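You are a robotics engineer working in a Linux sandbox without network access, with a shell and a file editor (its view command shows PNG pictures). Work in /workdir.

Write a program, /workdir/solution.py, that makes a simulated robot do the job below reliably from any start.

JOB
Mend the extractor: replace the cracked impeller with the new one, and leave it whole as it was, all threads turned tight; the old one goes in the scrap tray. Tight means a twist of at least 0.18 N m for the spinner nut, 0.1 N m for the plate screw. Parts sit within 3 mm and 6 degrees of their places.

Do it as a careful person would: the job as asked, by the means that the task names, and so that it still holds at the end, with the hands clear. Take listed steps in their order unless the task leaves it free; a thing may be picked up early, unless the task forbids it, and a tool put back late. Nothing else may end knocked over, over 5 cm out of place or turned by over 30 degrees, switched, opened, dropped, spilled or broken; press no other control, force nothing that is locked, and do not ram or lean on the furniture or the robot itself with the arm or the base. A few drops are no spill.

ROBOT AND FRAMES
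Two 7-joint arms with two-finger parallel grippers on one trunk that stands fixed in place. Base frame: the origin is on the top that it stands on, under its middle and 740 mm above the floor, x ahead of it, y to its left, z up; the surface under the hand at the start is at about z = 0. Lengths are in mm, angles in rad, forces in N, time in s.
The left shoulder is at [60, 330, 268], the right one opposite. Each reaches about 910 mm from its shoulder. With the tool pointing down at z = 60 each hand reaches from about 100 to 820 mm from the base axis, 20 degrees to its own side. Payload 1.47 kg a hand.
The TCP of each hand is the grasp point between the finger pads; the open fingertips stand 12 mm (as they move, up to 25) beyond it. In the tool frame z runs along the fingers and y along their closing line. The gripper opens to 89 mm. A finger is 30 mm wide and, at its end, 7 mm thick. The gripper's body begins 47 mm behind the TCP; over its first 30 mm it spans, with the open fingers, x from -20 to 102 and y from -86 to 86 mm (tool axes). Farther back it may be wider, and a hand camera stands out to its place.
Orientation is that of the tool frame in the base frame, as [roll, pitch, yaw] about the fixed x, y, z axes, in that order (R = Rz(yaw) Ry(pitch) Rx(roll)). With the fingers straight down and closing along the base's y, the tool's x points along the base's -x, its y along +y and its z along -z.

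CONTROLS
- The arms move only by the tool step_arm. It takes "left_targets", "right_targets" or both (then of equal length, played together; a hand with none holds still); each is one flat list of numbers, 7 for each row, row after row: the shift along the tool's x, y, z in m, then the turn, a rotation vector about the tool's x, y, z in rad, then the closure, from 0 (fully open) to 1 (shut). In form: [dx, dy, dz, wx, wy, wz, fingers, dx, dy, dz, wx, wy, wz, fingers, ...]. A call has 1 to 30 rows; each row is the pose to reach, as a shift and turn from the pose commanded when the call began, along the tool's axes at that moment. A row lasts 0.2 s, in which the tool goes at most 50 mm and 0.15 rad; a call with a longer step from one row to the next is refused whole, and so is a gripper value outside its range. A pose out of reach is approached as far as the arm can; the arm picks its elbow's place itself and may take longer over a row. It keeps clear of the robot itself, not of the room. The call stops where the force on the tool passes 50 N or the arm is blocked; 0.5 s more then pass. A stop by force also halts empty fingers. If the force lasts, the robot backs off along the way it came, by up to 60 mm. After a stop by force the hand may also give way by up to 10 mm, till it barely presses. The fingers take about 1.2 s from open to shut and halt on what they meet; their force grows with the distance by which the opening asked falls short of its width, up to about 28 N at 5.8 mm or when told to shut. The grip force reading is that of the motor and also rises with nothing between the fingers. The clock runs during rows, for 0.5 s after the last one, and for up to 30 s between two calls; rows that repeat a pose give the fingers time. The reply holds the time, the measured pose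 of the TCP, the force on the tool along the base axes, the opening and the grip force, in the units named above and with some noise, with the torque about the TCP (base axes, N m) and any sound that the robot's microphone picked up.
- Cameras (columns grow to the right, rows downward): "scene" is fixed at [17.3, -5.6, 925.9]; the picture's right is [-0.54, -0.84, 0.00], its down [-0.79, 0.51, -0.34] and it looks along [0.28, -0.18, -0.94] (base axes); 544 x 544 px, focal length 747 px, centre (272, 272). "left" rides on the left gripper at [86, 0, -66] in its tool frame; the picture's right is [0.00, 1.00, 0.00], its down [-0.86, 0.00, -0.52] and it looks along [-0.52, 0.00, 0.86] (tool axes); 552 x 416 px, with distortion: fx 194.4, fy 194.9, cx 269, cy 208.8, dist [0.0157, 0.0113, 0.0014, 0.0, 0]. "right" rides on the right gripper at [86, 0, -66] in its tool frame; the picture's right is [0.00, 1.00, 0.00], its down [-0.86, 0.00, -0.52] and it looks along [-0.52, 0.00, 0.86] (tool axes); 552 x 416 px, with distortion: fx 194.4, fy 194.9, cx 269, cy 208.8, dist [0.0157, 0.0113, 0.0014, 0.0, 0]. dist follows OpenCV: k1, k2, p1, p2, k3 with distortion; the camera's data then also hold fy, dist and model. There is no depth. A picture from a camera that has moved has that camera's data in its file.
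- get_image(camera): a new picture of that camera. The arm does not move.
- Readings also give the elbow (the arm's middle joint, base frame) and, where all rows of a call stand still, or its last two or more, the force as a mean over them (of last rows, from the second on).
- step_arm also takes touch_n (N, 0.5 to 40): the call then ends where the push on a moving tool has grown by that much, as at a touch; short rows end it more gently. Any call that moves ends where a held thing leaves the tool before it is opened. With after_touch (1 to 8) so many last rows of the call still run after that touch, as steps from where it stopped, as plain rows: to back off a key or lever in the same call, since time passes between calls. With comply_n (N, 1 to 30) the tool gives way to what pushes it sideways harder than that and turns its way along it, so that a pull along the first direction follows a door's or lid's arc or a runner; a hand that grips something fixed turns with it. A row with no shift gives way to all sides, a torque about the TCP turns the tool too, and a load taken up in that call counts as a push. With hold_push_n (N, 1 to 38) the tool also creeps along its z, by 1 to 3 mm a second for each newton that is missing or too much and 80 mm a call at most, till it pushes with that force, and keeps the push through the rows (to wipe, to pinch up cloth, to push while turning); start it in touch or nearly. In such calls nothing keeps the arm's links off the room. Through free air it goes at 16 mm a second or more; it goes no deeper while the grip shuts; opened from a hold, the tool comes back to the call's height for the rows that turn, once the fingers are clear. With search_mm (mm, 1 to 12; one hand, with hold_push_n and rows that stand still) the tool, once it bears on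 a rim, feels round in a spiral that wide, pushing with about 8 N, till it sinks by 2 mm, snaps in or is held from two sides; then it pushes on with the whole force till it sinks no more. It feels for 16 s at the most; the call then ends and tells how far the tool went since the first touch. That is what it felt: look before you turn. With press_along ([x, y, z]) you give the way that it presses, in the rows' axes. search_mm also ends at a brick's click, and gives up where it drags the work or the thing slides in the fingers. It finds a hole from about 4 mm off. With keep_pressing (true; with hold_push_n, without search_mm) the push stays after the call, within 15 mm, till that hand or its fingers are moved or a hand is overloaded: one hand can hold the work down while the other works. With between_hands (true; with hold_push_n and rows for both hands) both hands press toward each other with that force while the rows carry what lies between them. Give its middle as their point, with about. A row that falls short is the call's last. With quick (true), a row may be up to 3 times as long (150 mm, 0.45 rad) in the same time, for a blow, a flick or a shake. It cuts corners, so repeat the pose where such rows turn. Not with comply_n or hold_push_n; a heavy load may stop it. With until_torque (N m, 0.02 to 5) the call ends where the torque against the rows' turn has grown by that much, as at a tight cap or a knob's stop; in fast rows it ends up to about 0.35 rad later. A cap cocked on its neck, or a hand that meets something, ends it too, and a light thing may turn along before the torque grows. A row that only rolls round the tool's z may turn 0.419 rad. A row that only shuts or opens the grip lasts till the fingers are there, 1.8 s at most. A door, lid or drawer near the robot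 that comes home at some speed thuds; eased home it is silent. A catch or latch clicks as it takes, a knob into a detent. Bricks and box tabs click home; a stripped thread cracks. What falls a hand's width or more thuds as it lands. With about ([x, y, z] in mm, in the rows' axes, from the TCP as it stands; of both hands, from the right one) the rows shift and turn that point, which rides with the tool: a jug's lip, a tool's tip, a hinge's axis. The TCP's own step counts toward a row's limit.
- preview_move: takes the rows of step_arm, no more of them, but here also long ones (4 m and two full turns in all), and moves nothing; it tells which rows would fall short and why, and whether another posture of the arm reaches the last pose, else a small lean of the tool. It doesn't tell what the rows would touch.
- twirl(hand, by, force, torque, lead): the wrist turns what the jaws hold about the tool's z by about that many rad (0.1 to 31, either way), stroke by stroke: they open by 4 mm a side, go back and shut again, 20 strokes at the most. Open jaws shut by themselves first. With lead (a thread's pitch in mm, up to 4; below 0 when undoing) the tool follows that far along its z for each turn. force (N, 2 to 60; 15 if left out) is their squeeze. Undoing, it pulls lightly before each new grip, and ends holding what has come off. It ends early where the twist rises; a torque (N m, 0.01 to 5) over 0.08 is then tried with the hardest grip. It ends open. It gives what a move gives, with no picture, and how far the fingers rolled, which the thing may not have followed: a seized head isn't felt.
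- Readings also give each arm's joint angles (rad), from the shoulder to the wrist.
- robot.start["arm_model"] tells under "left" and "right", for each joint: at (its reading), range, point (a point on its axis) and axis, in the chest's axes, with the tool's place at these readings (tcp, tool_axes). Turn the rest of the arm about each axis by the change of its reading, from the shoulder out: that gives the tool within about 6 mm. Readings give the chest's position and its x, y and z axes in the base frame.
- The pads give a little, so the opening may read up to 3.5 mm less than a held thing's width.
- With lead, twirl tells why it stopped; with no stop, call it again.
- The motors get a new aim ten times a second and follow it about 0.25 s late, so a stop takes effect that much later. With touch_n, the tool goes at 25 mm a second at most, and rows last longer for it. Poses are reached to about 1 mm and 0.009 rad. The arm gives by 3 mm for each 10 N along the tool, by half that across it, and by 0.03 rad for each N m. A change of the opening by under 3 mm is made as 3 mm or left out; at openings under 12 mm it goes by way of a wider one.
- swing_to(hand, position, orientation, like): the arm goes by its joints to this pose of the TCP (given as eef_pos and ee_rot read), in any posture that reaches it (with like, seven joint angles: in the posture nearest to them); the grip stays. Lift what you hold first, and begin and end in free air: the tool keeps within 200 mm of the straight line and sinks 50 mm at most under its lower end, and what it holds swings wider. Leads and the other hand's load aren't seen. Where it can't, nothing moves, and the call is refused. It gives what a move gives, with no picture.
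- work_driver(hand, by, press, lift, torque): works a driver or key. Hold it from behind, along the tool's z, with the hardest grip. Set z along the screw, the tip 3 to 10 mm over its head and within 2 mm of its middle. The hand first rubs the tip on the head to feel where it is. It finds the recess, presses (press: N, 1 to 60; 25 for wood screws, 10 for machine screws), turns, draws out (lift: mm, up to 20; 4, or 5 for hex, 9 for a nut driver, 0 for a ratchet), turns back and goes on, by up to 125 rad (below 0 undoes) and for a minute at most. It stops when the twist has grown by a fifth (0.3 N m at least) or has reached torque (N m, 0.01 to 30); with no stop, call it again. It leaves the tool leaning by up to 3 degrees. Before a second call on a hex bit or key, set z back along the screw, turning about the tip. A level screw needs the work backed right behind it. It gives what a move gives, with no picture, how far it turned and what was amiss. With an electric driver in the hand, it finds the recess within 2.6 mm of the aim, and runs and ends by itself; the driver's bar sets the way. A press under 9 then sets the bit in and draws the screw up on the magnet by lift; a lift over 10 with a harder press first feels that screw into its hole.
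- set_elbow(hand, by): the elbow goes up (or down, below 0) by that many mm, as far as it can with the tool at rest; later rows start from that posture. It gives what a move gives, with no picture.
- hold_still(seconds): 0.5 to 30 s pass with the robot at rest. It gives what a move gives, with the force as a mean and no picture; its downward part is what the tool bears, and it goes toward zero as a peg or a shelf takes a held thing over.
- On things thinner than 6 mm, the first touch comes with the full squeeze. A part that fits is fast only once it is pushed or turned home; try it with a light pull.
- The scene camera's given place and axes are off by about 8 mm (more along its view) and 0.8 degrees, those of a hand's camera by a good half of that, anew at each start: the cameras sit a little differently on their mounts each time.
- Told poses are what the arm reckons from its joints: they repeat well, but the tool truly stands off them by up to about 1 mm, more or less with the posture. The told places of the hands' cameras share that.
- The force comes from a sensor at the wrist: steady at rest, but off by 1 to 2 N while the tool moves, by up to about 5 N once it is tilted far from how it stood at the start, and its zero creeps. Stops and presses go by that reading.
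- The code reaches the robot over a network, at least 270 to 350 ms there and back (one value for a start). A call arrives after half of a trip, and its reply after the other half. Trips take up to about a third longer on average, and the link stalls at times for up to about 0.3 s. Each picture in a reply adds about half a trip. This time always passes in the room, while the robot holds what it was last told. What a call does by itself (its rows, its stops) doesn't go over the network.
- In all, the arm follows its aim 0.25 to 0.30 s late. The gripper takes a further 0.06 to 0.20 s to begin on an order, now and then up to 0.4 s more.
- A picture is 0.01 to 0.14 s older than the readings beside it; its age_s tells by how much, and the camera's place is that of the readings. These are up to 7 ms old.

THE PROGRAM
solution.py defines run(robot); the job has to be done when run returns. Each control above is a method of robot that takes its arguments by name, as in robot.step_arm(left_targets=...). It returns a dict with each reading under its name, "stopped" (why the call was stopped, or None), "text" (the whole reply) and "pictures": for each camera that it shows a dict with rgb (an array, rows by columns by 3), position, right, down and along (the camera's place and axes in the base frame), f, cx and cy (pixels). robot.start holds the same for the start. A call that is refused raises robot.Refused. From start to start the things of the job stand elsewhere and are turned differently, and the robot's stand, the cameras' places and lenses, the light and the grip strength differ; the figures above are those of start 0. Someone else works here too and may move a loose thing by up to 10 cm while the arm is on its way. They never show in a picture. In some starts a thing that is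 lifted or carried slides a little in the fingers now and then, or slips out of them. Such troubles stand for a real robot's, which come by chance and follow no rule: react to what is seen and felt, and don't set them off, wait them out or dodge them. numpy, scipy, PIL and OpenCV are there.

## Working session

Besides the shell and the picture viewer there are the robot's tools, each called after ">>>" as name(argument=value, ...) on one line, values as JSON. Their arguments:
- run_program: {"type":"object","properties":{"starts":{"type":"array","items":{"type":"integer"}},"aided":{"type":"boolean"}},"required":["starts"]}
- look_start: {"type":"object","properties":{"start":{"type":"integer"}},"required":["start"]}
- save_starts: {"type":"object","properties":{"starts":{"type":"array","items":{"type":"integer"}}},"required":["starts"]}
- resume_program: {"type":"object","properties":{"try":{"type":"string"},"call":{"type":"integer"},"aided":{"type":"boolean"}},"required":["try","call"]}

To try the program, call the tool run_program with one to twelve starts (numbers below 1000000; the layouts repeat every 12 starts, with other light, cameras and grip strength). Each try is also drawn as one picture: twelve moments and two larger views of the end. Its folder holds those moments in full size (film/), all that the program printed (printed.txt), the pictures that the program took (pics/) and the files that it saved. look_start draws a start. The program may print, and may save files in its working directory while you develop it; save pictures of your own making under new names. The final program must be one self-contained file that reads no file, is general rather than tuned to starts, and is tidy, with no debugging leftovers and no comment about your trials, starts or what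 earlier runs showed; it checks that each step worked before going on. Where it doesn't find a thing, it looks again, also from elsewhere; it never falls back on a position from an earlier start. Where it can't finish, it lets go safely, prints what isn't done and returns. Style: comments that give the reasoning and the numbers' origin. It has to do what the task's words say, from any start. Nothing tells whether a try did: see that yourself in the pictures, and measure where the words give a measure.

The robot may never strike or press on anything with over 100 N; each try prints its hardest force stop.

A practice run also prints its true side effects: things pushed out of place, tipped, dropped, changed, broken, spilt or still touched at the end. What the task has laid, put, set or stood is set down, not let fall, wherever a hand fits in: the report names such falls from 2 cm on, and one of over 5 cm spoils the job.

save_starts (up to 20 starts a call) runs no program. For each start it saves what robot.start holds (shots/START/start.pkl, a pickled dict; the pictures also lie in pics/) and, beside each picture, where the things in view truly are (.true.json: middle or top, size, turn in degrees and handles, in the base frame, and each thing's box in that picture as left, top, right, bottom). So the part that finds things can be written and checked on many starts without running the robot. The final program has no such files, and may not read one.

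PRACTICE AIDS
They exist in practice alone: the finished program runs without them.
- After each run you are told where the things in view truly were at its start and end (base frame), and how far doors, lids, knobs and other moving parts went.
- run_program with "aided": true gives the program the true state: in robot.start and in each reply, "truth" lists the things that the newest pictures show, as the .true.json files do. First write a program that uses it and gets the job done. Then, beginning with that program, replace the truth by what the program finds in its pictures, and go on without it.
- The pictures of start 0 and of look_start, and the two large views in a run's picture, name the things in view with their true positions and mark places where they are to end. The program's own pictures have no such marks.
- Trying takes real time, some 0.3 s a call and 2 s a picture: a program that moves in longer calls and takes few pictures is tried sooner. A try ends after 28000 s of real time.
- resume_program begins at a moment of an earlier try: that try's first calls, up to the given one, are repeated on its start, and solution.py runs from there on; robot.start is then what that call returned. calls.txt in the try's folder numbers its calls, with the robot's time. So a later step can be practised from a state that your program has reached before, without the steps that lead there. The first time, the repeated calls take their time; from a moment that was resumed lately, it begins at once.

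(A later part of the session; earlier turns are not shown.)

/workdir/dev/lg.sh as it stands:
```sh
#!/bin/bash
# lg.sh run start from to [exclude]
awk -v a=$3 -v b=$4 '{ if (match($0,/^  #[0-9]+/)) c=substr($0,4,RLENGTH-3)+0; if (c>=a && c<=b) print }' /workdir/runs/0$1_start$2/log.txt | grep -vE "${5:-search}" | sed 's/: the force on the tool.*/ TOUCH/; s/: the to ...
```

>>> run_program(starts=[180,181,182,183,184,185,186,187,188,189,190,191])

```text
start 180: the program ran to its end; ended at 502 s after 251 calls; force stops 0; side effects: xf housing is still touched; picture: runs/050_start180/film.png
truly, at the start (base frame, mm): fan housing middle [237.0, -176.0, 31.0], turned -102.0 degrees; new impeller middle [190.0, 25.0, 17.0], turned -106.0 degrees; inlet plate middle [220.0, -173.0, 59.0], turned -102.0 degrees; spinner nut middle [220.0, -173.0, 52.0], turned -102.0 degrees; plate screw middle [208.0, -233.0, 51.0], turned -102.0 degrees; fan grille middle [220.0, -173.0, 73.0], turned -102.0 degrees; cracked impeller middle [220.0, -173.0, 29.0], turned -102.0 degrees; scrap tray top [234.0, -389.0, 4.0], turned -109.0 degrees; fan leaflet middle [525.0, -156.0, 133.0], turned -93.0 degrees; cross screwdriver middle [91.0, -513.0, 114.0], turned -125.0 degrees; scrap tray middle [234.0, -389.0, 15.0], turned -109.0 degrees; screwdriver stand middle [53.0, -524.0, 43.0], turned -121.0 degrees
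truly, at the end (base frame, mm): fan housing middle [156.0, -187.0, 31.0], turned -19.0 degrees; new impeller middle [190.0, 25.0, 17.0], turned -106.0 degrees; inlet plate middle [151.0, -203.0, 59.0], turned -19.0 degrees; spinner nut middle [151.0, -203.0, 52.0], turned -19.0 degrees; plate screw middle [93.0, -184.0, 51.0], turned -19.0 degrees; plate screw middle [208.0, -223.0, 57.0], turned -30.0 degrees; fan grille middle [322.0, 160.0, 16.0], turned -33.0 degrees; cracked impeller middle [151.0, -203.0, 29.0], turned -19.0 degrees; scrap tray top [238.0, -390.0, 4.0], turned -111.0 degrees; cross screwdriver middle [90.0, -512.0, 114.0], turned -118.0 degrees
While undoing the plate screws: there is no room to turn the driver.
While undoing the plate screws: no hand can reach the driver.
While undoing the plate screws: no hand can reach the driver.
While undoing the plate screws: no hand can reach the driver.
While undoing the plate screws: no hand can reach the driver.
While undoing the plate screws: no hand can reach the driver.
== FAILED undoing the plate screws

start 181: the program ran to its end; ended at 252 s after 329 calls; force stops 0; side effects: none; picture: runs/050_start181/film.png
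truly, at the start (base frame, mm): fan housing middle [175.0, -135.0, 31.0], turned -29.0 degrees; new impeller middle [182.0, 126.0, 17.0], turned -155.0 degrees; inlet plate middle [167.0, -150.0, 59.0], turned -29.0 degrees; spinner nut middle [167.0, -150.0, 52.0], turned -29.0 degrees; fan grille middle [167.0, -150.0, 73.0], turned -29.0 degrees; cracked impeller middle [167.0, -150.0, 29.0], turned -29.0 degrees; scrap tray top [322.0, -402.0, 4.0], turned -68.0 degrees; fan leaflet middle [492.0, -60.0, 133.0], turned -77.0 degrees; scrap tray middle [322.0, -402.0, 15.0], turned -68.0 degrees
truly, at the end (base frame, mm): fan housing middle [174.0, -137.0, 31.0], turned -30.0 degrees; new impeller middle [182.0, 126.0, 17.0], turned -155.0 degrees; inlet plate middle [166.0, -151.0, 59.0], turned -30.0 degrees; spinner nut middle [166.0, -151.0, 52.0], turned -30.0 degrees; plate screw middle [113.0, -121.0, 51.0], turned -30.0 degrees; plate screw middle [219.0, -182.0, 51.0], turned -30.0 degrees; fan grille middle [299.0, 240.0, 16.0], turned 39.0 degrees; cracked impeller middle [166.0, -151.0, 29.0], turned -30.0 degrees; scrap tray top [322.0, -402.0, 4.0], turned -68.0 degrees; cross screwdriver middle [136.0, -471.0, 114.0], turned -90.0 degrees
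While undoing the plate screws: no hand can reach the driver.
While undoing the plate screws: no hand can reach the driver.
While undoing the plate screws: no hand can reach the driver.
While undoing the plate screws: no hand can reach the driver.
While undoing the plate screws: no hand can reach the driver.
While undoing the plate screws: no hand can reach the driver.
== FAILED undoing the plate screws

start 182: the program ran to its end; ended at 186 s after 102 calls; force stops 0; side effects: xf driver is still touched; picture: runs/050_start182/film.png
truly, at the start (base frame, mm): fan housing middle [193.0, -96.0, 31.0], turned -77.0 degrees; new impeller middle [158.0, 90.0, 17.0], turned -149.0 degrees; inlet plate middle [176.0, -100.0, 59.0], turned -77.0 degrees; fan grille middle [176.0, -100.0, 73.0], turned -77.0 degrees; cracked impeller middle [176.0, -100.0, 29.0], turned -77.0 degrees; scrap tray top [313.0, -310.0, 4.0], turned -108.0 degrees; fan leaflet middle [460.0, 15.0, 133.0], turned -94.0 degrees; scrap tray middle [313.0, -310.0, 15.0], turned -108.0 degrees
truly, at the end (base frame, mm): fan housing middle [192.0, -95.0, 31.0], turned -77.0 degrees; new impeller middle [158.0, 90.0, 17.0], turned -149.0 degrees; inlet plate middle [176.0, -99.0, 59.0], turned -77.0 degrees; spinner nut middle [176.0, -99.0, 52.0], turned -77.0 degrees; plate screw middle [162.0, -40.0, 51.0], turned -77.0 degrees; plate screw middle [190.0, -158.0, 51.0], turned -77.0 degrees; fan grille middle [301.0, 360.0, 16.0], turned 36.0 degrees; cracked impeller middle [176.0, -99.0, 29.0], turned -77.0 degrees; cross screwdriver middle [191.0, -162.0, 160.0], turned -96.0 degrees; scrap tray middle [313.0, -310.0, 15.0], turned -108.0 degrees; fan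 leaflet middle [460.0, 15.0, 133.0], turned -94.0 degrees
== CRASH
^^^^
  File "solution.py", line 868, in roll
    return self.play(rows + rows[-1:] * rest, **options)
           ~~~~~~~~~^^^^^^^^^^^^^^^^^^^^^^^^^^^^^^^^^^^^
  File "solution.py", line 1877, in play
    who = [f.name for f in traceback.extract_stack(limit=5)[:-1] if f.name not in ("move", "rise", "wait", "<lambda>", "roll")][-1]
          ~~~~~~~~~~~~~~~~~~~~~~~~~~~~~~~~~~~~~~~~~~~~~~~~~~~~~~~~~~~~~~~~~~~~~~~~~~~~~~~~~~~~~~~~~~~~~~~~~~~~~~~~~~~~~~~~~~~~~^^^^
IndexError: list index out of range

start 183: the program ran to its end; ended at 189 s after 102 calls; force stops 0; side effects: xf driver is still touched; picture: runs/050_start183/film.png
truly, at the start (base frame, mm): fan housing middle [184.0, -141.0, 31.0], turned -97.0 degrees; new impeller middle [214.0, 71.0, 17.0], turned 61.0 degrees; inlet plate middle [167.0, -139.0, 59.0], turned -97.0 degrees; spinner nut middle [167.0, -139.0, 52.0], turned -97.0 degrees; fan grille middle [167.0, -139.0, 73.0], turned -97.0 degrees; cracked impeller middle [167.0, -139.0, 29.0], turned -97.0 degrees; scrap tray top [239.0, -436.0, 4.0], turned -75.0 degrees; fan leaflet middle [496.0, -272.0, 133.0], turned -79.0 degrees; scrap tray middle [239.0, -436.0, 15.0], turned -75.0 degrees; cross screwdriver middle [61.0, -460.0, 114.0], turned -66.0 degrees
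truly, at the end (base frame, mm): fan housing middle [183.0, -143.0, 31.0], turned -97.0 degrees; new impeller middle [214.0, 71.0, 17.0], turned 61.0 degrees; inlet plate middle [166.0, -140.0, 59.0], turned -97.0 degrees; spinner nut middle [166.0, -140.0, 52.0], turned -97.0 degrees; plate screw middle [174.0, -80.0, 51.0], turned -97.0 degrees; plate screw middle [158.0, -201.0, 51.0], turned -97.0 degrees; fan grille middle [400.0, 80.0, 16.0], turned -101.0 degrees; cracked impeller middle [166.0, -140.0, 29.0], turned -97.0 degrees; scrap tray top [239.0, -436.0, 4.0], turned -75.0 degrees; cross screwdriver middle [161.0, -203.0, 160.0], turned -43.0 degrees; scrap tray middle [239.0, -436.0, 15.0], turned -75.0 degrees; screwdriver stand middle [52.0, -498.0, 43.0], turned -61.0 degrees; fan leaflet middle [496.0, -272.0, 133.0], turned -79.0 degrees
== CRASH
^^^^
  File "solution.py", line 868, in roll
    return self.play(rows + rows[-1:] * rest, **options)
           ~~~~~~~~~^^^^^^^^^^^^^^^^^^^^^^^^^^^^^^^^^^^^
  File "solution.py", line 1877, in play
    who = [f.name for f in traceback.extract_stack(limit=5)[:-1] if f.name not in ("move", "rise", "wait", "<lambda>", "roll")][-1]
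          ~~~~~~~~~~~~~~~~~~~~~~~~~~~~~~~~~~~~~~~~~~~~~~~~~~~~~~~~~~~~~~~~~~~~~~~~~~~~~~~~~~~~~~~~~~~~~~~~~~~~~~~~~~~~~~~~~~~~~^^^^
IndexError: list index out of range

start 184: the program ran to its end; ended at 203 s after 102 calls; force stops 0; side effects: xf driver stand was pushed out of place; picture: runs/050_start184/film.png
truly, at the start (base frame, mm): fan housing middle [241.0, -50.0, 31.0], turned 51.0 degrees; new impeller middle [10.0, -165.0, 17.0], turned -151.0 degrees; inlet plate middle [255.0, -61.0, 59.0], turned 51.0 degrees; spinner nut middle [255.0, -61.0, 52.0], turned 51.0 degrees; fan grille middle [255.0, -61.0, 73.0], turned 51.0 degrees; cracked impeller middle [255.0, -61.0, 29.0], turned 51.0 degrees; scrap tray top [126.0, 174.0, 4.0], turned 95.0 degrees; cross screwdriver middle [292.0, 350.0, 114.0], turned 117.0 degrees; screwdriver stand middle [299.0, 389.0, 43.0], turned 122.0 degrees; scrap tray middle [126.0, 174.0, 15.0], turned 95.0 degrees
truly, at the end (base frame, mm): fan housing middle [241.0, -52.0, 31.0], turned 51.0 degrees; new impeller middle [10.0, -165.0, 17.0], turned -151.0 degrees; inlet plate middle [255.0, -62.0, 59.0], turned 51.0 degrees; spinner nut middle [255.0, -62.0, 52.0], turned 51.0 degrees; plate screw middle [216.0, -110.0, 51.0], turned 51.0 degrees; plate screw middle [293.0, -15.0, 51.0], turned 51.0 degrees; fan grille middle [324.0, 97.0, 16.0], turned 62.0 degrees; cracked impeller middle [255.0, -62.0, 29.0], turned 51.0 degrees; scrap tray top [126.0, 174.0, 4.0], turned 95.0 degrees; cross screwdriver middle [349.0, 251.0, 21.0], turned 160.0 degrees; screwdriver stand middle [404.0, 215.0, 43.0], turned 64.0 degrees; scrap tray middle [126.0, 174.0, 15.0], turned 95.0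 degrees
While undoing the plate screws: the driver is not in the hand as it should be.
While freeing the hands: left hand: stopped in row 25 (left hand): the held thing left the tool; the commanded pose is now the measured one.
While freeing the hands: the driver has fallen over.
While freeing the hands: the driver has fallen over.
== FAILED undoing the plate screws

start 185: the program ran to its end; ended at 1321 s after 657 calls; force stops 0; side effects: none; picture: runs/050_start185/film.png
truly, at the start (base frame, mm): fan housing middle [230.0, -57.0, 31.0], turned -110.0 degrees; new impeller middle [121.0, 131.0, 17.0], turned 90.0 degrees; inlet plate middle [214.0, -51.0, 59.0], turned -110.0 degrees; spinner nut middle [214.0, -51.0, 52.0], turned -110.0 degrees; plate screw middle [193.0, -109.0, 51.0], turned -110.0 degrees; fan grille middle [214.0, -51.0, 73.0], turned -110.0 degrees; cracked impeller middle [214.0, -51.0, 29.0], turned -110.0 degrees; scrap tray top [241.0, -305.0, 4.0], turned -89.0 degrees; fan leaflet middle [483.0, -151.0, 133.0], turned -94.0 degrees; scrap tray middle [241.0, -305.0, 15.0], turned -89.0 degrees; screwdriver stand middle [172.0, -467.0, 43.0], turned -84.0 degrees
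truly, at the end (base frame, mm): fan housing middle [232.0, -53.0, 31.0], turned -106.0 degrees; new impeller middle [215.0, -49.0, 29.0], turned 73.0 degrees; inlet plate middle [216.0, -48.0, 59.0], turned -106.0 degrees; spinner nut middle [216.0, -48.0, 52.0], turned 118.0 degrees; fan grille middle [216.0, -48.0, 73.0], turned -106.0 degrees; cracked impeller middle [231.0, -285.0, 21.0], turned -90.0 degrees; scrap tray top [241.0, -305.0, 4.0], turned -89.0 degrees; cross screwdriver middle [195.0, -433.0, 114.0], turned -74.0 degrees
== DONE

start 186: the program ran to its end; ended at 1290 s after 691 calls; force stops 0; side effects: none; picture: runs/050_start186/film.png
truly, at the start (base frame, mm): fan housing middle [185.0, -31.0, 31.0], turned -36.0 degrees; inlet plate middle [175.0, -45.0, 59.0], turned -36.0 degrees; spinner nut middle [175.0, -45.0, 52.0], turned -36.0 degrees; fan grille middle [175.0, -45.0, 73.0], turned -36.0 degrees; cracked impeller middle [175.0, -45.0, 29.0], turned -36.0 degrees; scrap tray top [270.0, -271.0, 4.0], turned -83.0 degrees; fan leaflet middle [495.0, -136.0, 133.0], turned -89.0 degrees; cross screwdriver middle [198.0, -421.0, 114.0], turned -98.0 degrees; screwdriver stand middle [170.0, -449.0, 43.0], turned -93.0 degrees
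truly, at the end (base frame, mm): fan housing middle [185.0, -31.0, 31.0], turned -33.0 degrees; new impeller middle [175.0, -45.0, 29.0], turned -113.0 degrees; inlet plate middle [195.0, 186.0, 13.0], turned -15.0 degrees; spinner nut middle [176.0, -46.0, 52.0], turned -141.0 degrees; plate screw middle [137.0, 208.0, 9.0], turned 69.0 degrees; plate screw middle [259.0, 169.0, 8.0], turned 128.0 degrees; fan grille middle [359.0, 200.0, 16.0], turned -91.0 degrees; cracked impeller middle [257.0, -253.0, 21.0], turned -23.0 degrees; scrap tray top [270.0, -271.0, 4.0], turned -83.0 degrees; cross screwdriver middle [199.0, -421.0, 114.0], turned -73.0 degrees
While putting on the plate: the plate doesn't go into its place.
While putting on the plate: the fingers don't get hold of the plate.
While putting on the plate: the fingers don't get hold of the plate.
While putting on the plate: the fingers don't get hold of the plate.
While putting on the plate: the fingers don't get hold of the plate.
While putting on the plate: the fingers don't get hold of the plate.
== FAILED putting on the plate

start 187: the program ran to its end; ended at 1508 s after 726 calls; force stops 0; side effects: none; picture: runs/050_start187/film.png
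truly, at the start (base frame, mm): fan housing middle [85.0, 158.0, 31.0], turned -96.0 degrees; new impeller middle [265.0, 260.0, 17.0], turned -82.0 degrees; inlet plate middle [67.0, 160.0, 59.0], turned -96.0 degrees; fan grille middle [67.0, 160.0, 73.0], turned -96.0 degrees; cracked impeller middle [67.0, 160.0, 29.0], turned -96.0 degrees; scrap tray top [276.0, -66.0, 4.0], turned -104.0 degrees; fan leaflet middle [486.0, 38.0, 133.0], turned -94.0 degrees; scrap tray middle [276.0, -66.0, 15.0], turned -104.0 degrees
truly, at the end (base frame, mm): fan housing middle [183.0, 116.0, 31.0], turned -96.0 degrees; new impeller middle [166.0, 118.0, 29.0], turned -66.0 degrees; inlet plate middle [165.0, 118.0, 59.0], turned -96.0 degrees; spinner nut middle [165.0, 118.0, 52.0], turned -19.0 degrees; plate screw middle [172.0, 179.0, 57.0], turned 86.0 degrees; plate screw middle [161.0, 60.0, 58.0], turned 130.0 degrees; fan grille middle [279.0, 441.0, 16.0], turned -2.0 degrees; cracked impeller middle [279.0, -87.0, 21.0], turned -135.0 degrees; scrap tray top [276.0, -66.0, 4.0], turned -104.0 degrees
While tightening the plate screws: the driver's tip and the screw are not where they should be.
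While tightening the plate screws: the driver's tip and the screw are not where they should be.
While tightening the plate screws: the driver's tip and the screw are not where they should be.
While tightening the plate screws: the driver's tip and the screw are not where they should be.
While tightening the plate screws: the driver's tip and the screw are not where they should be.
While tightening the plate screws: the driver's tip and the screw are not where they should be.
== FAILED tightening the plate screws

start 188: the program ran to its end; ended at 1360 s after 652 calls; force stops 0; side effects: none; picture: runs/050_start188/film.png
truly, at the start (base frame, mm): fan housing middle [204.0, -123.0, 31.0], turned -44.0 degrees; new impeller middle [289.0, 82.0, 17.0], turned 147.0 degrees; inlet plate middle [192.0, -135.0, 59.0], turned -44.0 degrees; spinner nut middle [192.0, -135.0, 52.0], turned -44.0 degrees; fan grille middle [192.0, -135.0, 73.0], turned -44.0 degrees; cracked impeller middle [192.0, -135.0, 29.0], turned -44.0 degrees; scrap tray top [233.0, -438.0, 4.0], turned -102.0 degrees; fan leaflet middle [504.0, -171.0, 133.0], turned -93.0 degrees; scrap tray middle [233.0, -438.0, 15.0], turned -102.0 degrees; cross screwdriver middle [44.0, -508.0, 114.0], turned -84.0 degrees
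truly, at the end (base frame, mm): fan housing middle [204.0, -118.0, 31.0], turned -43.0 degrees; new impeller middle [192.0, -131.0, 29.0], turned 127.0 degrees; inlet plate middle [193.0, -130.0, 59.0], turned -43.0 degrees; spinner nut middle [193.0, -131.0, 52.0], turned -38.0 degrees; fan grille middle [193.0, -131.0, 73.0], turned -43.0 degrees; cracked impeller middle [237.0, -456.0, 21.0], turned -135.0 degrees; scrap tray top [233.0, -438.0, 4.0], turned -102.0 degrees
== DONE

start 189: the program ran to its end; ended at 1229 s after 625 calls; force stops 0; side effects: none; picture: runs/050_start189/film.png
truly, at the start (base frame, mm): fan housing middle [191.0, 111.0, 31.0], turned -97.0 degrees; new impeller middle [215.0, 406.0, 17.0], turned -167.0 degrees; inlet plate middle [174.0, 113.0, 59.0], turned -97.0 degrees; spinner nut middle [174.0, 113.0, 52.0], turned -97.0 degrees; plate screw middle [166.0, 53.0, 51.0], turned -97.0 degrees; fan grille middle [174.0, 113.0, 73.0], turned -97.0 degrees; cracked impeller middle [174.0, 113.0, 29.0], turned -97.0 degrees; fan leaflet middle [472.0, 102.0, 133.0], turned -99.0 degrees; cross screwdriver middle [133.0, -106.0, 114.0], turned -97.0 degrees; scrap tray middle [246.0, -119.0, 15.0], turned -89.0 degrees
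truly, at the end (base frame, mm): fan housing middle [193.0, 111.0, 31.0], turned -94.0 degrees; new impeller middle [176.0, 111.0, 29.0], turned 94.0 degrees; inlet plate middle [548.0, 582.0, 13.0], turned -91.0 degrees; spinner nut middle [176.0, 112.0, 52.0], turned 19.0 degrees; plate screw middle [555.0, 643.0, 9.0], turned 124.0 degrees; plate screw middle [546.0, 523.0, 9.0], turned 179.0 degrees; fan grille middle [419.0, 457.0, 16.0], turned -9.0 degrees; cracked impeller middle [236.0, -100.0, 21.0], turned -90.0 degrees; scrap tray top [246.0, -119.0, 4.0], turned -89.0 degrees; cross screwdriver middle [133.0, -107.0, 114.0], turned -73.0 degrees
While putting on the plate: the plate doesn't go into its place.
While putting on the plate: the fingers don't get hold of the plate.
While putting on the plate: the fingers don't get hold of the plate.
While putting on the plate: the fingers don't get hold of the plate.
While putting on the plate: the plate is not to be seen.
While putting on the plate: the plate is not to be seen.
== FAILED putting on the plate

start 190: the program ran to its end; ended at 291 s after 154 calls; force stops 0; side effects: xf driver is still touched; picture: runs/050_start190/film.png
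truly, at the start (base frame, mm): fan housing middle [89.0, -154.0, 31.0], turned -87.0 degrees; new impeller middle [133.0, 2.0, 17.0], turned 165.0 degrees; inlet plate middle [72.0, -155.0, 59.0], turned -87.0 degrees; spinner nut middle [72.0, -155.0, 52.0], turned -87.0 degrees; fan grille middle [72.0, -155.0, 73.0], turned -87.0 degrees; scrap tray top [227.0, -358.0, 4.0], turned -82.0 degrees; fan leaflet middle [437.0, -250.0, 133.0], turned -85.0 degrees; scrap tray middle [227.0, -358.0, 15.0], turned -82.0 degrees; screwdriver stand middle [43.0, -494.0, 43.0], turned -90.0 degrees
truly, at the end (base frame, mm): fan housing middle [150.0, -136.0, 31.0], turned -87.0 degrees; new impeller middle [133.0, 2.0, 17.0], turned 165.0 degrees; inlet plate middle [133.0, -137.0, 59.0], turned -87.0 degrees; spinner nut middle [133.0, -137.0, 52.0], turned -87.0 degrees; plate screw middle [130.0, -76.0, 51.0], turned -87.0 degrees; plate screw middle [135.0, -198.0, 51.0], turned -87.0 degrees; fan grille middle [300.0, 100.0, 16.0], turned -90.0 degrees; cracked impeller middle [133.0, -137.0, 29.0], turned -87.0 degrees; scrap tray top [227.0, -358.0, 4.0], turned -82.0 degrees; cross screwdriver middle [138.0, -199.0, 160.0], turned -37.0 degrees; scrap tray middle [227.0, -358.0, 15.0], turned -82.0 degrees; fan leaflet middle [437.0, -250.0, 133.0], turned -85.0 degrees; screwdriver stand middle [43.0, -494.0, 43.0], turned -90.0 degrees
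While finding the things: the left camera's pictures of the grille don't agree.
== CRASH
^^^^
  File "solution.py", line 868, in roll
    return self.play(rows + rows[-1:] * rest, **options)
           ~~~~~~~~~^^^^^^^^^^^^^^^^^^^^^^^^^^^^^^^^^^^^
  File "solution.py", line 1877, in play
    who = [f.name for f in traceback.extract_stack(limit=5)[:-1] if f.name not in ("move", "rise", "wait", "<lambda>", "roll")][-1]
          ~~~~~~~~~~~~~~~~~~~~~~~~~~~~~~~~~~~~~~~~~~~~~~~~~~~~~~~~~~~~~~~~~~~~~~~~~~~~~~~~~~~~~~~~~~~~~~~~~~~~~~~~~~~~~~~~~~~~~^^^^
IndexError: list index out of range

start 191: the program ran to its end; ended at 1475 s after 734 calls; force stops 0; side effects: none; picture: runs/050_start191/film.png
truly, at the start (base frame, mm): fan housing middle [231.0, -185.0, 31.0], turned -87.0 degrees; new impeller middle [176.0, 11.0, 17.0], turned 114.0 degrees; inlet plate middle [214.0, -186.0, 59.0], turned -87.0 degrees; spinner nut middle [214.0, -186.0, 52.0], turned -87.0 degrees; plate screw middle [218.0, -247.0, 51.0], turned -87.0 degrees; fan grille middle [214.0, -186.0, 73.0], turned -87.0 degrees; cracked impeller middle [214.0, -186.0, 29.0], turned -87.0 degrees; scrap tray top [271.0, -408.0, 4.0], turned -91.0 degrees; fan leaflet middle [497.0, -119.0, 133.0], turned -84.0 degrees; scrap tray middle [271.0, -408.0, 15.0], turned -91.0 degrees; screwdriver stand middle [98.0, -518.0, 43.0], turned -82.0 degrees
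truly, at the end (base frame, mm): fan housing middle [234.0, -185.0, 31.0], turned -81.0 degrees; new impeller middle [216.0, -187.0, 29.0], turned 100.0 degrees; inlet plate middle [217.0, -188.0, 59.0], turned -81.0 degrees; spinner nut middle [217.0, -188.0, 52.0], turned 131.0 degrees; plate screw middle [208.0, -127.0, 51.0], turned -11.0 degrees; plate screw middle [226.0, -248.0, 51.0], turned -174.0 degrees; fan grille middle [217.0, -188.0, 73.0], turned -81.0 degrees; cracked impeller middle [280.0, -426.0, 21.0], turned -157.0 degrees; scrap tray top [271.0, -408.0, 4.0], turned -91.0 degrees; cross screwdriver middle [121.0, -486.0, 114.0], turned -85.0 degrees
== DONE
```

```bash
cd /workdir; sed -i 's/traceback.extract_stack(limit=5)\[:-1\] if f.name not in/traceback.extract_stack(limit=14)[:-1] if f.name not in/' dev/wrap.py; grep -c refused runs/050_start182/log.txt; grep -A3 -B3 refused runs/050_start182/log.txt | cut -c1-170 | head -30; echo ======180; grep -E '^== |^While' runs/050_start180/log.txt; bash dev/lg.sh 50 180 85 190 "search|unreach|driver x1.*moved [0-9.]* *$" | cut -c1-130 | head -130
```

```text
6
  #97 t181 r align n3  (191.0 -157.4 244.2 y-81.9 l2.6,-16.9) F[-0.1  0.8  0. ] Mz0.00 w31.6 J-79/27/158  
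  #98 t183 r lower n5 t3 (191.0 -156.9 232.7 y-81.8 l2.6,-16.9) F[-0.1  0.5  0.9] Mz0.04 w31.6 J-80/29/160 row 5 (right hand): the force on the tool changed by as much as
  #99 t185 r enter_recess n2 h7 (191.2 -156.8 232.6 y-81.8 l2.7,-16.9) F[-0.5  0.2  4.7] Mz0.04 w31.6 J-80/29/160  
    refused row 1 steps farther than a row can; nothing moved
  #99 t185 r turn_screw n13 h7,u0.5 (191.2 -156.8 232.6 y-81.8 l2.7,-16.9) F[-0.5  0.2  4.7] Mz0.04 w31.6 J-80/29/160  
    refused row 1 steps farther than a row can; nothing moved
  #99 t185 r turn_screw n17 h7,u0.5 (191.2 -156.8 232.6 y-81.8 l2.7,-16.9) F[-0.5  0.2  4.7] Mz0.04 w31.6 J-80/29/160  
    refused row 1 steps farther than a row can; nothing moved
  #99 t185 r turn_screw n22 h7,u0.5 (191.2 -156.8 232.6 y-81.8 l2.7,-16.9) F[-0.5  0.2  4.7] Mz0.04 w31.6 J-80/29/160  
== CRASH
Traceback (most recent call last):
--
           ~~~~~~~~~~~~^^
Refused: row 1 steps farther than a row can; nothing moved

During handling of the above exception, another exception occurred:
--
           ~~~~~~~~~~~~^^
Refused: row 1 steps farther than a row can; nothing moved

During handling of the above exception, another exception occurred:
--
           ~~~~~~~~~~~~^^
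======180
== STEP 0 finding the things at call 0 cpu 0
== STEP 1 taking off the grille at call 48 cpu 15
== STEP 2 undoing the plate screws at call 73 cpu 19
While undoing the plate screws: there is no room to turn the driver.
While undoing the plate screws: no hand can reach the driver.
While undoing the plate screws: no hand can reach the driver.
While undoing the plate screws: no hand can reach the driver.
While undoing the plate screws: no hand can reach the driver.
While undoing the plate screws: no hand can reach the driver.
== FAILED undoing the plate screws
#87 t166 r travel n20 (206.2 -233.0 249.5 y-101.5 l-0.0,0.4) F[ 0.3 0. -0.7] Mz-0.01 w31.6 
fit[18] housing x1 (220.0 -170.6 0.0 y258.0 l0.0,0.0) share 1.00 moved 2.6 
fit[18] housing x1 (220.0 -170.6 0.0 y258.0 l0.0,0.0) share 1.00 moved 1.1 
#90 t169 r gauge_driver n1 (190.0 -227.0 241.4 y-101.0 l0.1,0.4) F[ 0. 0. -0.3] Mz-0.01 w31.6 
#91 t171 r lower n6 t3 (190.5 -226.7 228.0 y-101.0 l0.1,0.4) F[0. 0.2 1.1] Mz-0.01 w31.6 row 6 TOUCH
#92 t173 r gauge_driver n4 h5 (190.0 -226.9 228.0 y-101.0 l-0.1,0.3) F[ 0.5 -0.1 3.5] Mz-0.01 w31.6 
#94 t175 r gauge_driver n3 (189.7 -227.0 243.3 y-101.0 l0.1,0.4) F[ 0.1 0. -0.6] Mz-0.03 w31.6 
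fit[20] screw x1 (207.6 -230.5 57.1 y0.0 l0.0,0.0) share 1.00 moved 0.4 
#95 t176 r align n4 (207.2 -229.3 240.7 y-101.0 l-0.3,0.1) F[-0.2 -0.1 0. ] Mz-0.01 w31.6 
#96 t178 r align n3 (206.7 -229.6 241.1 y-101.0 l-0.3,0.1) F[0. 0.3 0. ] Mz0.00 w31.6 
#97 t180 r align n3 (206.5 -229.0 240.5 y-101.0 l-0.3,0.1) F[ 0.1 0.2 -0.3] Mz0.00 w31.6 
#98 t181 r lower n4 t3 (207.0 -228.8 226.1 y-101.0 l-0.2,-0.1) F[ 1. -0.4 0.7] Mz-0.01 w31.6 
#99 t182 r enter_recess n2 h7 (207.2 -228.8 226.1 y-101.0 l-0.1,0.0) F[-0.1 -0.7 5.3] Mz-0.03 w31.6 
#100 t186 r turn_screw n13 h7,u0.5 (208.8 -229.2 226.5 y168.8 l-0.2,0.4) F[ 0.8 -1.3 5. ] Mz-0.02 w31.6 
#101 t188 r leave_recess n6 (207.9 -230.1 234.2 y168.8 l0.1,-0.1) F[-0.1 0.4 -0.8] Mz-0.02 w31.6 
#102 t192 r turn_screw n13 (207.1 -229.5 234.1 y-101.1 l0.2,-0.2) F[-0.2 0.4 -0.2] Mz-0.01 w31.6 
#103 t194 r lower n3 t3 (207.2 -229.4 227.3 y-101.0 l-0.1,-0.2) F[ 0.7 0.4 -0.5] Mz0.00 w31.6 row 3 TOUCH
#104 t195 r enter_recess n2 h7 (207.6 -229.0 226.5 y-100.9 l0.0,0.1) F[-0.6 0. 8.7] Mz0.01 w31.6 
#105 t199 r turn_screw n13 h7,u0.5 (208.6 -230.4 227.3 y168.9 l-0.1,-0.1) F[-0.1 -0.8 6.1] Mz-0.01 w31.6 
#106 t200 r leave_recess n5 (208.1 -230.2 233.9 y169.0 l0.2,0.2) F[0. 0.1 0. ] Mz0.00 w31.6 
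#107 t203 r turn_screw n8 (208.2 -230.4 249.1 y169.0 l0.0,0.1) F[ 0. 0.3 -0.9] Mz-0.02 w31.6 
#110 t212 r travel n36 (207.1 -229.8 249.6 y-100.5 l-0.0,-0.5) F[-0.2 0.2 -0.1] Mz-0.01 w31.6 
fit[21] housing x1 (219.9 -170.1 0.0 y258.1 l0.0,0.0) share 1.00 moved 0.4 
fit[21] housing x1 (219.9 -170.1 0.0 y258.1 l0.0,0.0) share 1.00 moved 0.4 
#113 t215 r gauge_driver n1 (188.6 -227.3 239.5 y-100.5 l-0.1,-0.2) F[ 0.2 0.3 -0.4] Mz-0.02 w31.6 
#114 t217 r lower n6 t3 (189.4 -226.9 225.0 y-100.5 l-0.1,-0.2) F[-0.1 0.3 0.8] Mz0.00 w31.6 row 6 TOUCH
#115 t219 r gauge_driver n4 h5 (188.9 -227.5 225.0 y-100.5 l-0.3,-0.2) F[0.2 0.3 3.2] Mz-0.01 w31.6 
#117 t221 r gauge_driver n3 (189.1 -227.2 239.4 y-100.5 l-0.1,-0.2) F[-0.1 0.6 -0.5] Mz-0.03 w31.6 
fit[23] screw x1 (207.3 -230.1 57.0 y0.0 l0.0,0.0) share 1.00 moved 0.1 
#118 t223 r align n4 (207.9 -229.8 237.9 y-100.5 l-0.1,-0.2) F[-0.3 0.5 -0.1] Mz-0.01 w31.6 
#119 t224 r align n3 (207.9 -229.8 237.6 y-100.5 l-0.1,-0.2) F[-0.3 0.5 -0.4] Mz-0.01 w31.6 
#120 t226 r align n3 (207.4 -228.9 238.0 y-100.0 l-0.1,-0.2) F[-0.2 0.4 -0.1] Mz0.00 w31.6 
#121 t228 r lower n4 t3 (207.4 -229.0 227.9 y-100.0 l-0.1,-0.1) F[-0.4 -0.2 -0.2] Mz-0.02 w31.6 row 4 TOUCH
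#122 t229 r enter_recess n2 h7 (208.2 -228.4 227.4 y-100.0 l0.1,0.2) F[-1.8 -1.1 9. ] Mz-0.02 w31.6 
#123 t233 r turn_screw n13 h7,u0.5 (208.8 -230.0 227.9 y169.5 l-0.3,0.1) F[ 0.4 -1.3 4.4] Mz-0.01 w31.6 
#124 t234 r leave_recess n4 (208.0 -230.9 232.5 y169.5 l0.1,-0.1) F[ 0.2 0.2 -0.7] Mz-0.01 w31.6 
#125 t238 r turn_screw n13 (207.9 -228.9 232.2 y-100.4 l-0.0,-0.1) F[ 0.1 0.3 -0.1] Mz0.00 w31.6 
#126 t239 r lower n3 t3 (208.1 -228.8 228.8 y-100.2 l0.1,-0.0) F[-0.1 0.5 -0.2] Mz-0.01 w31.6 row 3 TOUCH
#127 t241 r enter_recess n2 h7 (208.4 -228.4 229.1 y-100.2 l0.2,0.1) F[-1.1 -0.2 6.8] Mz-0.03 w31.6 
#128 t244 r turn_screw n13 h7,u0.5 (208.5 -230.7 228.4 y169.9 l-0.3,0.1) F[-0.3 0. 5.1] Mz-0.02 w31.6 
#129 t246 r leave_recess n4 (208.0 -230.5 233.3 y169.7 l-0.2,0.1) F[-0.1 0.6 -0.5] Mz-0.02 w31.6 
#130 t250 r turn_screw n13 (208.1 -229.2 233.2 y-100.4 l-0.0,-0.2) F[-0.4 0.2 -0.3] Mz0.00 w31.6 
#131 t251 r lower n3 t3 (208.0 -229.2 228.8 y-100.2 l0.1,-0.1) F[-0.2 0.1 1. ] Mz0.00 w31.6 row 3 TOUCH
#132 t252 r enter_recess n2 h7 (208.2 -228.9 228.8 y-100.2 l0.1,-0.0) F[-1.1 -0.1 7.2] Mz-0.02 w31.6 
#133 t256 r turn_screw n13 h7,u0.15 (208.8 -230.6 229.2 y169.5 l-0.1,-0.0) F[ 0.2 -0.8 6.5] Mz-0.02 w31.6 
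#134 t258 r leave_recess n4 (208.1 -230.7 234.1 y169.5 l-0.3,-0.2) F[ 0.3 0.3 -0.5] Mz-0.01 w31.6 
#135 t262 r turn_screw n13 (208.4 -229.2 234.4 y-100.4 l0.1,-0.1) F[ 0. 0.9 -0.3] Mz0.00 w31.6 
#136 t264 r lower n3 t3 (208.2 -229.3 226.6 y-100.3 l0.3,-0.0) F[-0.3 0.5 -0.7] Mz-0.01 w31.6 row 3 TOUCH
#137 t265 r enter_recess n2 h7 (208.1 -229.0 226.1 y-100.2 l0.2,-0.0) F[-1.8 -1.3 9.2] Mz-0.01 w31.6 
#138 t269 r turn_screw n13 h7,u0.15 (208.5 -230.4 227.0 y169.4 l-0.2,-0.0) F[-0.9 0. 6.7] Mz-0.02 w31.6 
#139 t271 r leave_recess n6 (208.0 -230.8 233.5 y169.5 l-0.4,-0.1) F[ 0.4 0.3 -0.7] Mz-0.03 w31.6 
#140 t273 r turn_screw n7 (207.9 -230.9 245.7 y169.6 l-0.4,-0.1) F[ 0.5 0.7 -0.5] Mz-0.01 w31.6 
#143 t282 r travel n36 (207.9 -229.1 246.7 y-100.2 l0.3,-0.1) F[ 0.3 0.4 -0.1] Mz-0.02 w31.6 
fit[24] housing x1 (220.0 -170.0 0.0 y258.0 l0.0,0.0) share 1.00 moved 0.2 
fit[24] housing x1 (220.0 -170.0 0.0 y258.0 l0.0,0.0) share 1.00 moved 0.2 
#146 t285 r gauge_driver n1 (190.6 -227.7 236.1 y-100.3 l-0.1,-0.4) F[ 0.3 0.4 -1. ] Mz0.00 w31.6 
#147 t288 r lower n6 t3 (189.7 -227.3 221.5 y-100.3 l-0.2,-0.4) F[0.2 0.1 0.6] Mz-0.01 w31.6 row 6 TOUCH
#148 t289 r gauge_driver n4 h5 (189.9 -227.1 221.5 y-100.2 l-0.1,-0.3) F[-0.2 0. 4.9] Mz-0.01 w31.6 
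#150 t291 r gauge_driver n3 (189.8 -227.3 236.2 y-100.3 l-0.0,-0.4) F[-0.1 0.2 -0.6] Mz-0.01 w31.6 
fit[26] screw x1 (207.9 -230.1 60.2 y0.0 l0.0,0.0) share 1.00 moved 0.7 
#151 t293 r align n4 (207.9 -229.5 234.2 y-100.3 l-0.0,-0.4) F[ 0.5 0.3 -0.1] Mz0.00 w31.6 
#152 t295 r lower n4 t3 (207.9 -229.4 222.8 y-100.3 l-0.1,-0.3) F[ 0.2 -0.3 0.8] Mz-0.01 w31.6 row 4 TOUCH
#153 t296 r enter_recess n2 h7 (208.4 -229.0 222.6 y-99.9 l0.1,-0.1) F[-0.7 -0.2 7.1] Mz0.00 w31.6 
#154 t300 r turn_screw n13 h7,u0.15 (209.1 -230.1 223.4 y170.1 l-0.1,0.2) F[-1.8 -0.8 7.5] Mz-0.03 w31.3 
#155 t302 r leave_recess n6 (209.2 -229.9 231.3 y170.1 l-0.2,0.1) F[ 0.2 0.2 -0.4] Mz-0.02 w31.3 
#156 t306 r turn_screw n13 (207.2 -229.0 230.8 y-100.0 l0.1,-0.0) F[ 0.2 0.4 -0.6] Mz-0.01 w31.3 
#157 t307 r lower n3 t3 (207.8 -228.7 223.6 y-99.9 l-0.1,0.0) F[ 0.7 -0.2 0.5] Mz-0.02 w31.3 row 3 TOUCH
#158 t309 r enter_recess n2 h7 (208.1 -228.3 223.6 y-99.8 l0.1,0.2) F[-0.6 -0.7 6.8] Mz-0.02 w31.3 
#159 t312 r turn_screw n13 h7,u0.5 (209.3 -230.1 224.1 y169.9 l0.0,0.1) F[-0.8 -1.2 7.3] Mz0.00 w31.3 
#160 t314 r leave_recess n5 (208.6 -230.4 229.0 y169.9 l-0.2,-0.0) F[ 0.2 -0.1 -0.7] Mz-0.02 w31.3 
#161 t318 r turn_screw n13 (208.1 -228.9 228.8 y-99.8 l0.1,-0.5) F[ 0.5 0. -0.1] Mz-0.02 w31.3 
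#162 t319 r lower n3 t3 (208.0 -229.2 225.3 y-99.6 l0.1,-0.1) F[ 0.3 -0.3 0. ] Mz-0.02 w31.3 row 3 TOUCH
#163 t321 r enter_recess n2 h7 (208.1 -228.8 224.3 y-99.6 l0.1,-0.0) F[-0.4 -0.4 5. ] Mz-0.03 w31.3 
#164 t324 r turn_screw n13 h7,u0.5 (209.1 -229.5 224.2 y169.8 l-0.2,0.3) F[-0.6 -1.1 7.3] Mz0.00 w31.3 
#165 t326 r leave_recess n5 (208.9 -229.8 229.3 y169.9 l-0.3,0.1) F[ 0.6 -0.2 -0.6] Mz-0.01 w31.3 
#166 t330 r turn_screw n13 (207.9 -229.0 228.6 y-100.0 l0.1,-0.0) F[ 0.2 -0.1 -0.5] Mz-0.01 w31.3 
#167 t332 r lower n3 t3 (207.8 -229.1 224.2 y-99.9 l0.1,-0.0) F[ 0. -0.2 0.4] Mz-0.01 w31.3 row 3 TOUCH
#168 t333 r enter_recess n2 h7 (208.1 -228.6 224.2 y-99.8 l0.2,0.2) F[-0.9 -0.7 7. ] Mz-0.01 w31.3 
#169 t337 r turn_screw n13 h7,u0.5 (209.2 -230.0 224.2 y170.1 l-0.2,0.1) F[-0.2 -0.8 7.1] Mz-0.01 w31.3 
#170 t339 r leave_recess n5 (209.0 -230.0 229.7 y170.1 l-0.2,0.0) F[ 0.5 0.1 -0.5] Mz-0.02 w31.3 
#171 t342 r turn_screw n13 (207.9 -229.1 229.0 y-100.0 l-0.1,-0.1) F[ 0. 0.1 -0.7] Mz-0.01 w31.3 
#172 t344 r lower n3 t3 (208.1 -228.8 224.3 y-99.9 l-0.1,-0.1) F[ 0.4 -0.2 0.9] Mz-0.01 w31.3 row 3 TOUCH
#173 t345 r enter_recess n2 h7 (208.4 -228.3 224.3 y-99.8 l0.0,-0.0) F[-0.6 -0.6 7.5] Mz-0.03 w31.3 
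#174 t349 r turn_screw n13 h7,u0.5 (209.1 -229.9 224.2 y170.2 l-0.2,0.1) F[ 0. -1. 6.7] Mz-0.01 w31.3 
#175 t351 r leave_recess n5 (208.4 -229.5 229.2 y170.2 l-0.1,-0.1) F[ 0.7 -0.3 -0.4] Mz-0.03 w31.3 
#176 t354 r turn_screw n13 (208.0 -228.5 228.4 y-100.2 l-0.0,-0.3) F[ 0.5 -0.1 -0.4] Mz-0.02 w31.3 
#177 t356 r lower n3 t3 (207.9 -229.0 224.9 y-100.0 l-0.0,-0.2) F[ 0.2 -0.6 -0.2] Mz-0.02 w31.3 row 3 TOUCH
#178 t357 r enter_recess n2 h7 (208.0 -228.4 224.2 y-99.9 l0.1,-0.0) F[-1. -1.1 8.9] Mz-0.02 w31.3 
#179 t361 r turn_screw n13 h7,u0.5 (209.4 -229.8 224.2 y169.8 l0.0,0.1) F[-0.7 -1.6 6.4] Mz-0.01 w31.3 
#180 t363 r leave_recess n4 (208.8 -230.4 228.2 y169.9 l-0.3,-0.3) F[ 0.2 -0.4 -0.9] Mz-0.01 w31.3 
#181 t366 r turn_screw n13 (207.9 -229.1 228.3 y-100.1 l0.2,-0.3) F[ 0. 0. -0.6] Mz-0.02 w31.3 
#182 t368 r lower n3 t3 (208.3 -228.7 224.2 y-100.0 l0.1,-0.2) F[ 0.1 -0.2 0.6] Mz-0.02 w31.3 row 3 TOUCH
#183 t369 r enter_recess n2 h7 (208.6 -228.3 224.2 y-99.9 l0.2,-0.0) F[-0.3 -0.1 6.7] Mz-0.01 w31.3 
#184 t373 r turn_screw n13 h7,u0.5 (209.1 -229.8 224.1 y169.9 l-0.2,0.1) F[-0.2 -1.2 6.3] Mz-0.03 w31.3 
#185 t374 r leave_recess n4 (208.6 -230.3 228.5 y169.9 l-0.3,-0.0) F[ 0.1 -0.4 -1.1] Mz-0.02 w31.3 
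#186 t378 r turn_screw n13 (207.8 -228.4 228.7 y-100.0 l0.1,-0.1) F[ 0.5 0.4 -0.7] Mz-0.02 w31.3 
#187 t380 r lower n3 t3 (207.8 -228.1 224.2 y-99.9 l0.1,-0.0) F[ 0.3 -0.2 0.1] Mz-0.02 w31.3 row 3 TOUCH
#188 t381 r enter_recess n2 h7 (208.2 -228.2 224.1 y-99.8 l0.2,-0.1) F[-0.7 0. 8.1] Mz-0.02 w31.3 
#189 t385 r turn_screw n13 h7,u0.5 (209.3 -229.9 224.0 y170.0 l-0.2,0.1) F[-0.1 -1.6 6.4] Mz-0.02 w31.3 
#190 t386 r leave_recess n5 (209.0 -230.1 229.1 y170.1 l-0.2,0.1) F[ 0.5 0. -0.6] Mz-0.03 w31.3 
```

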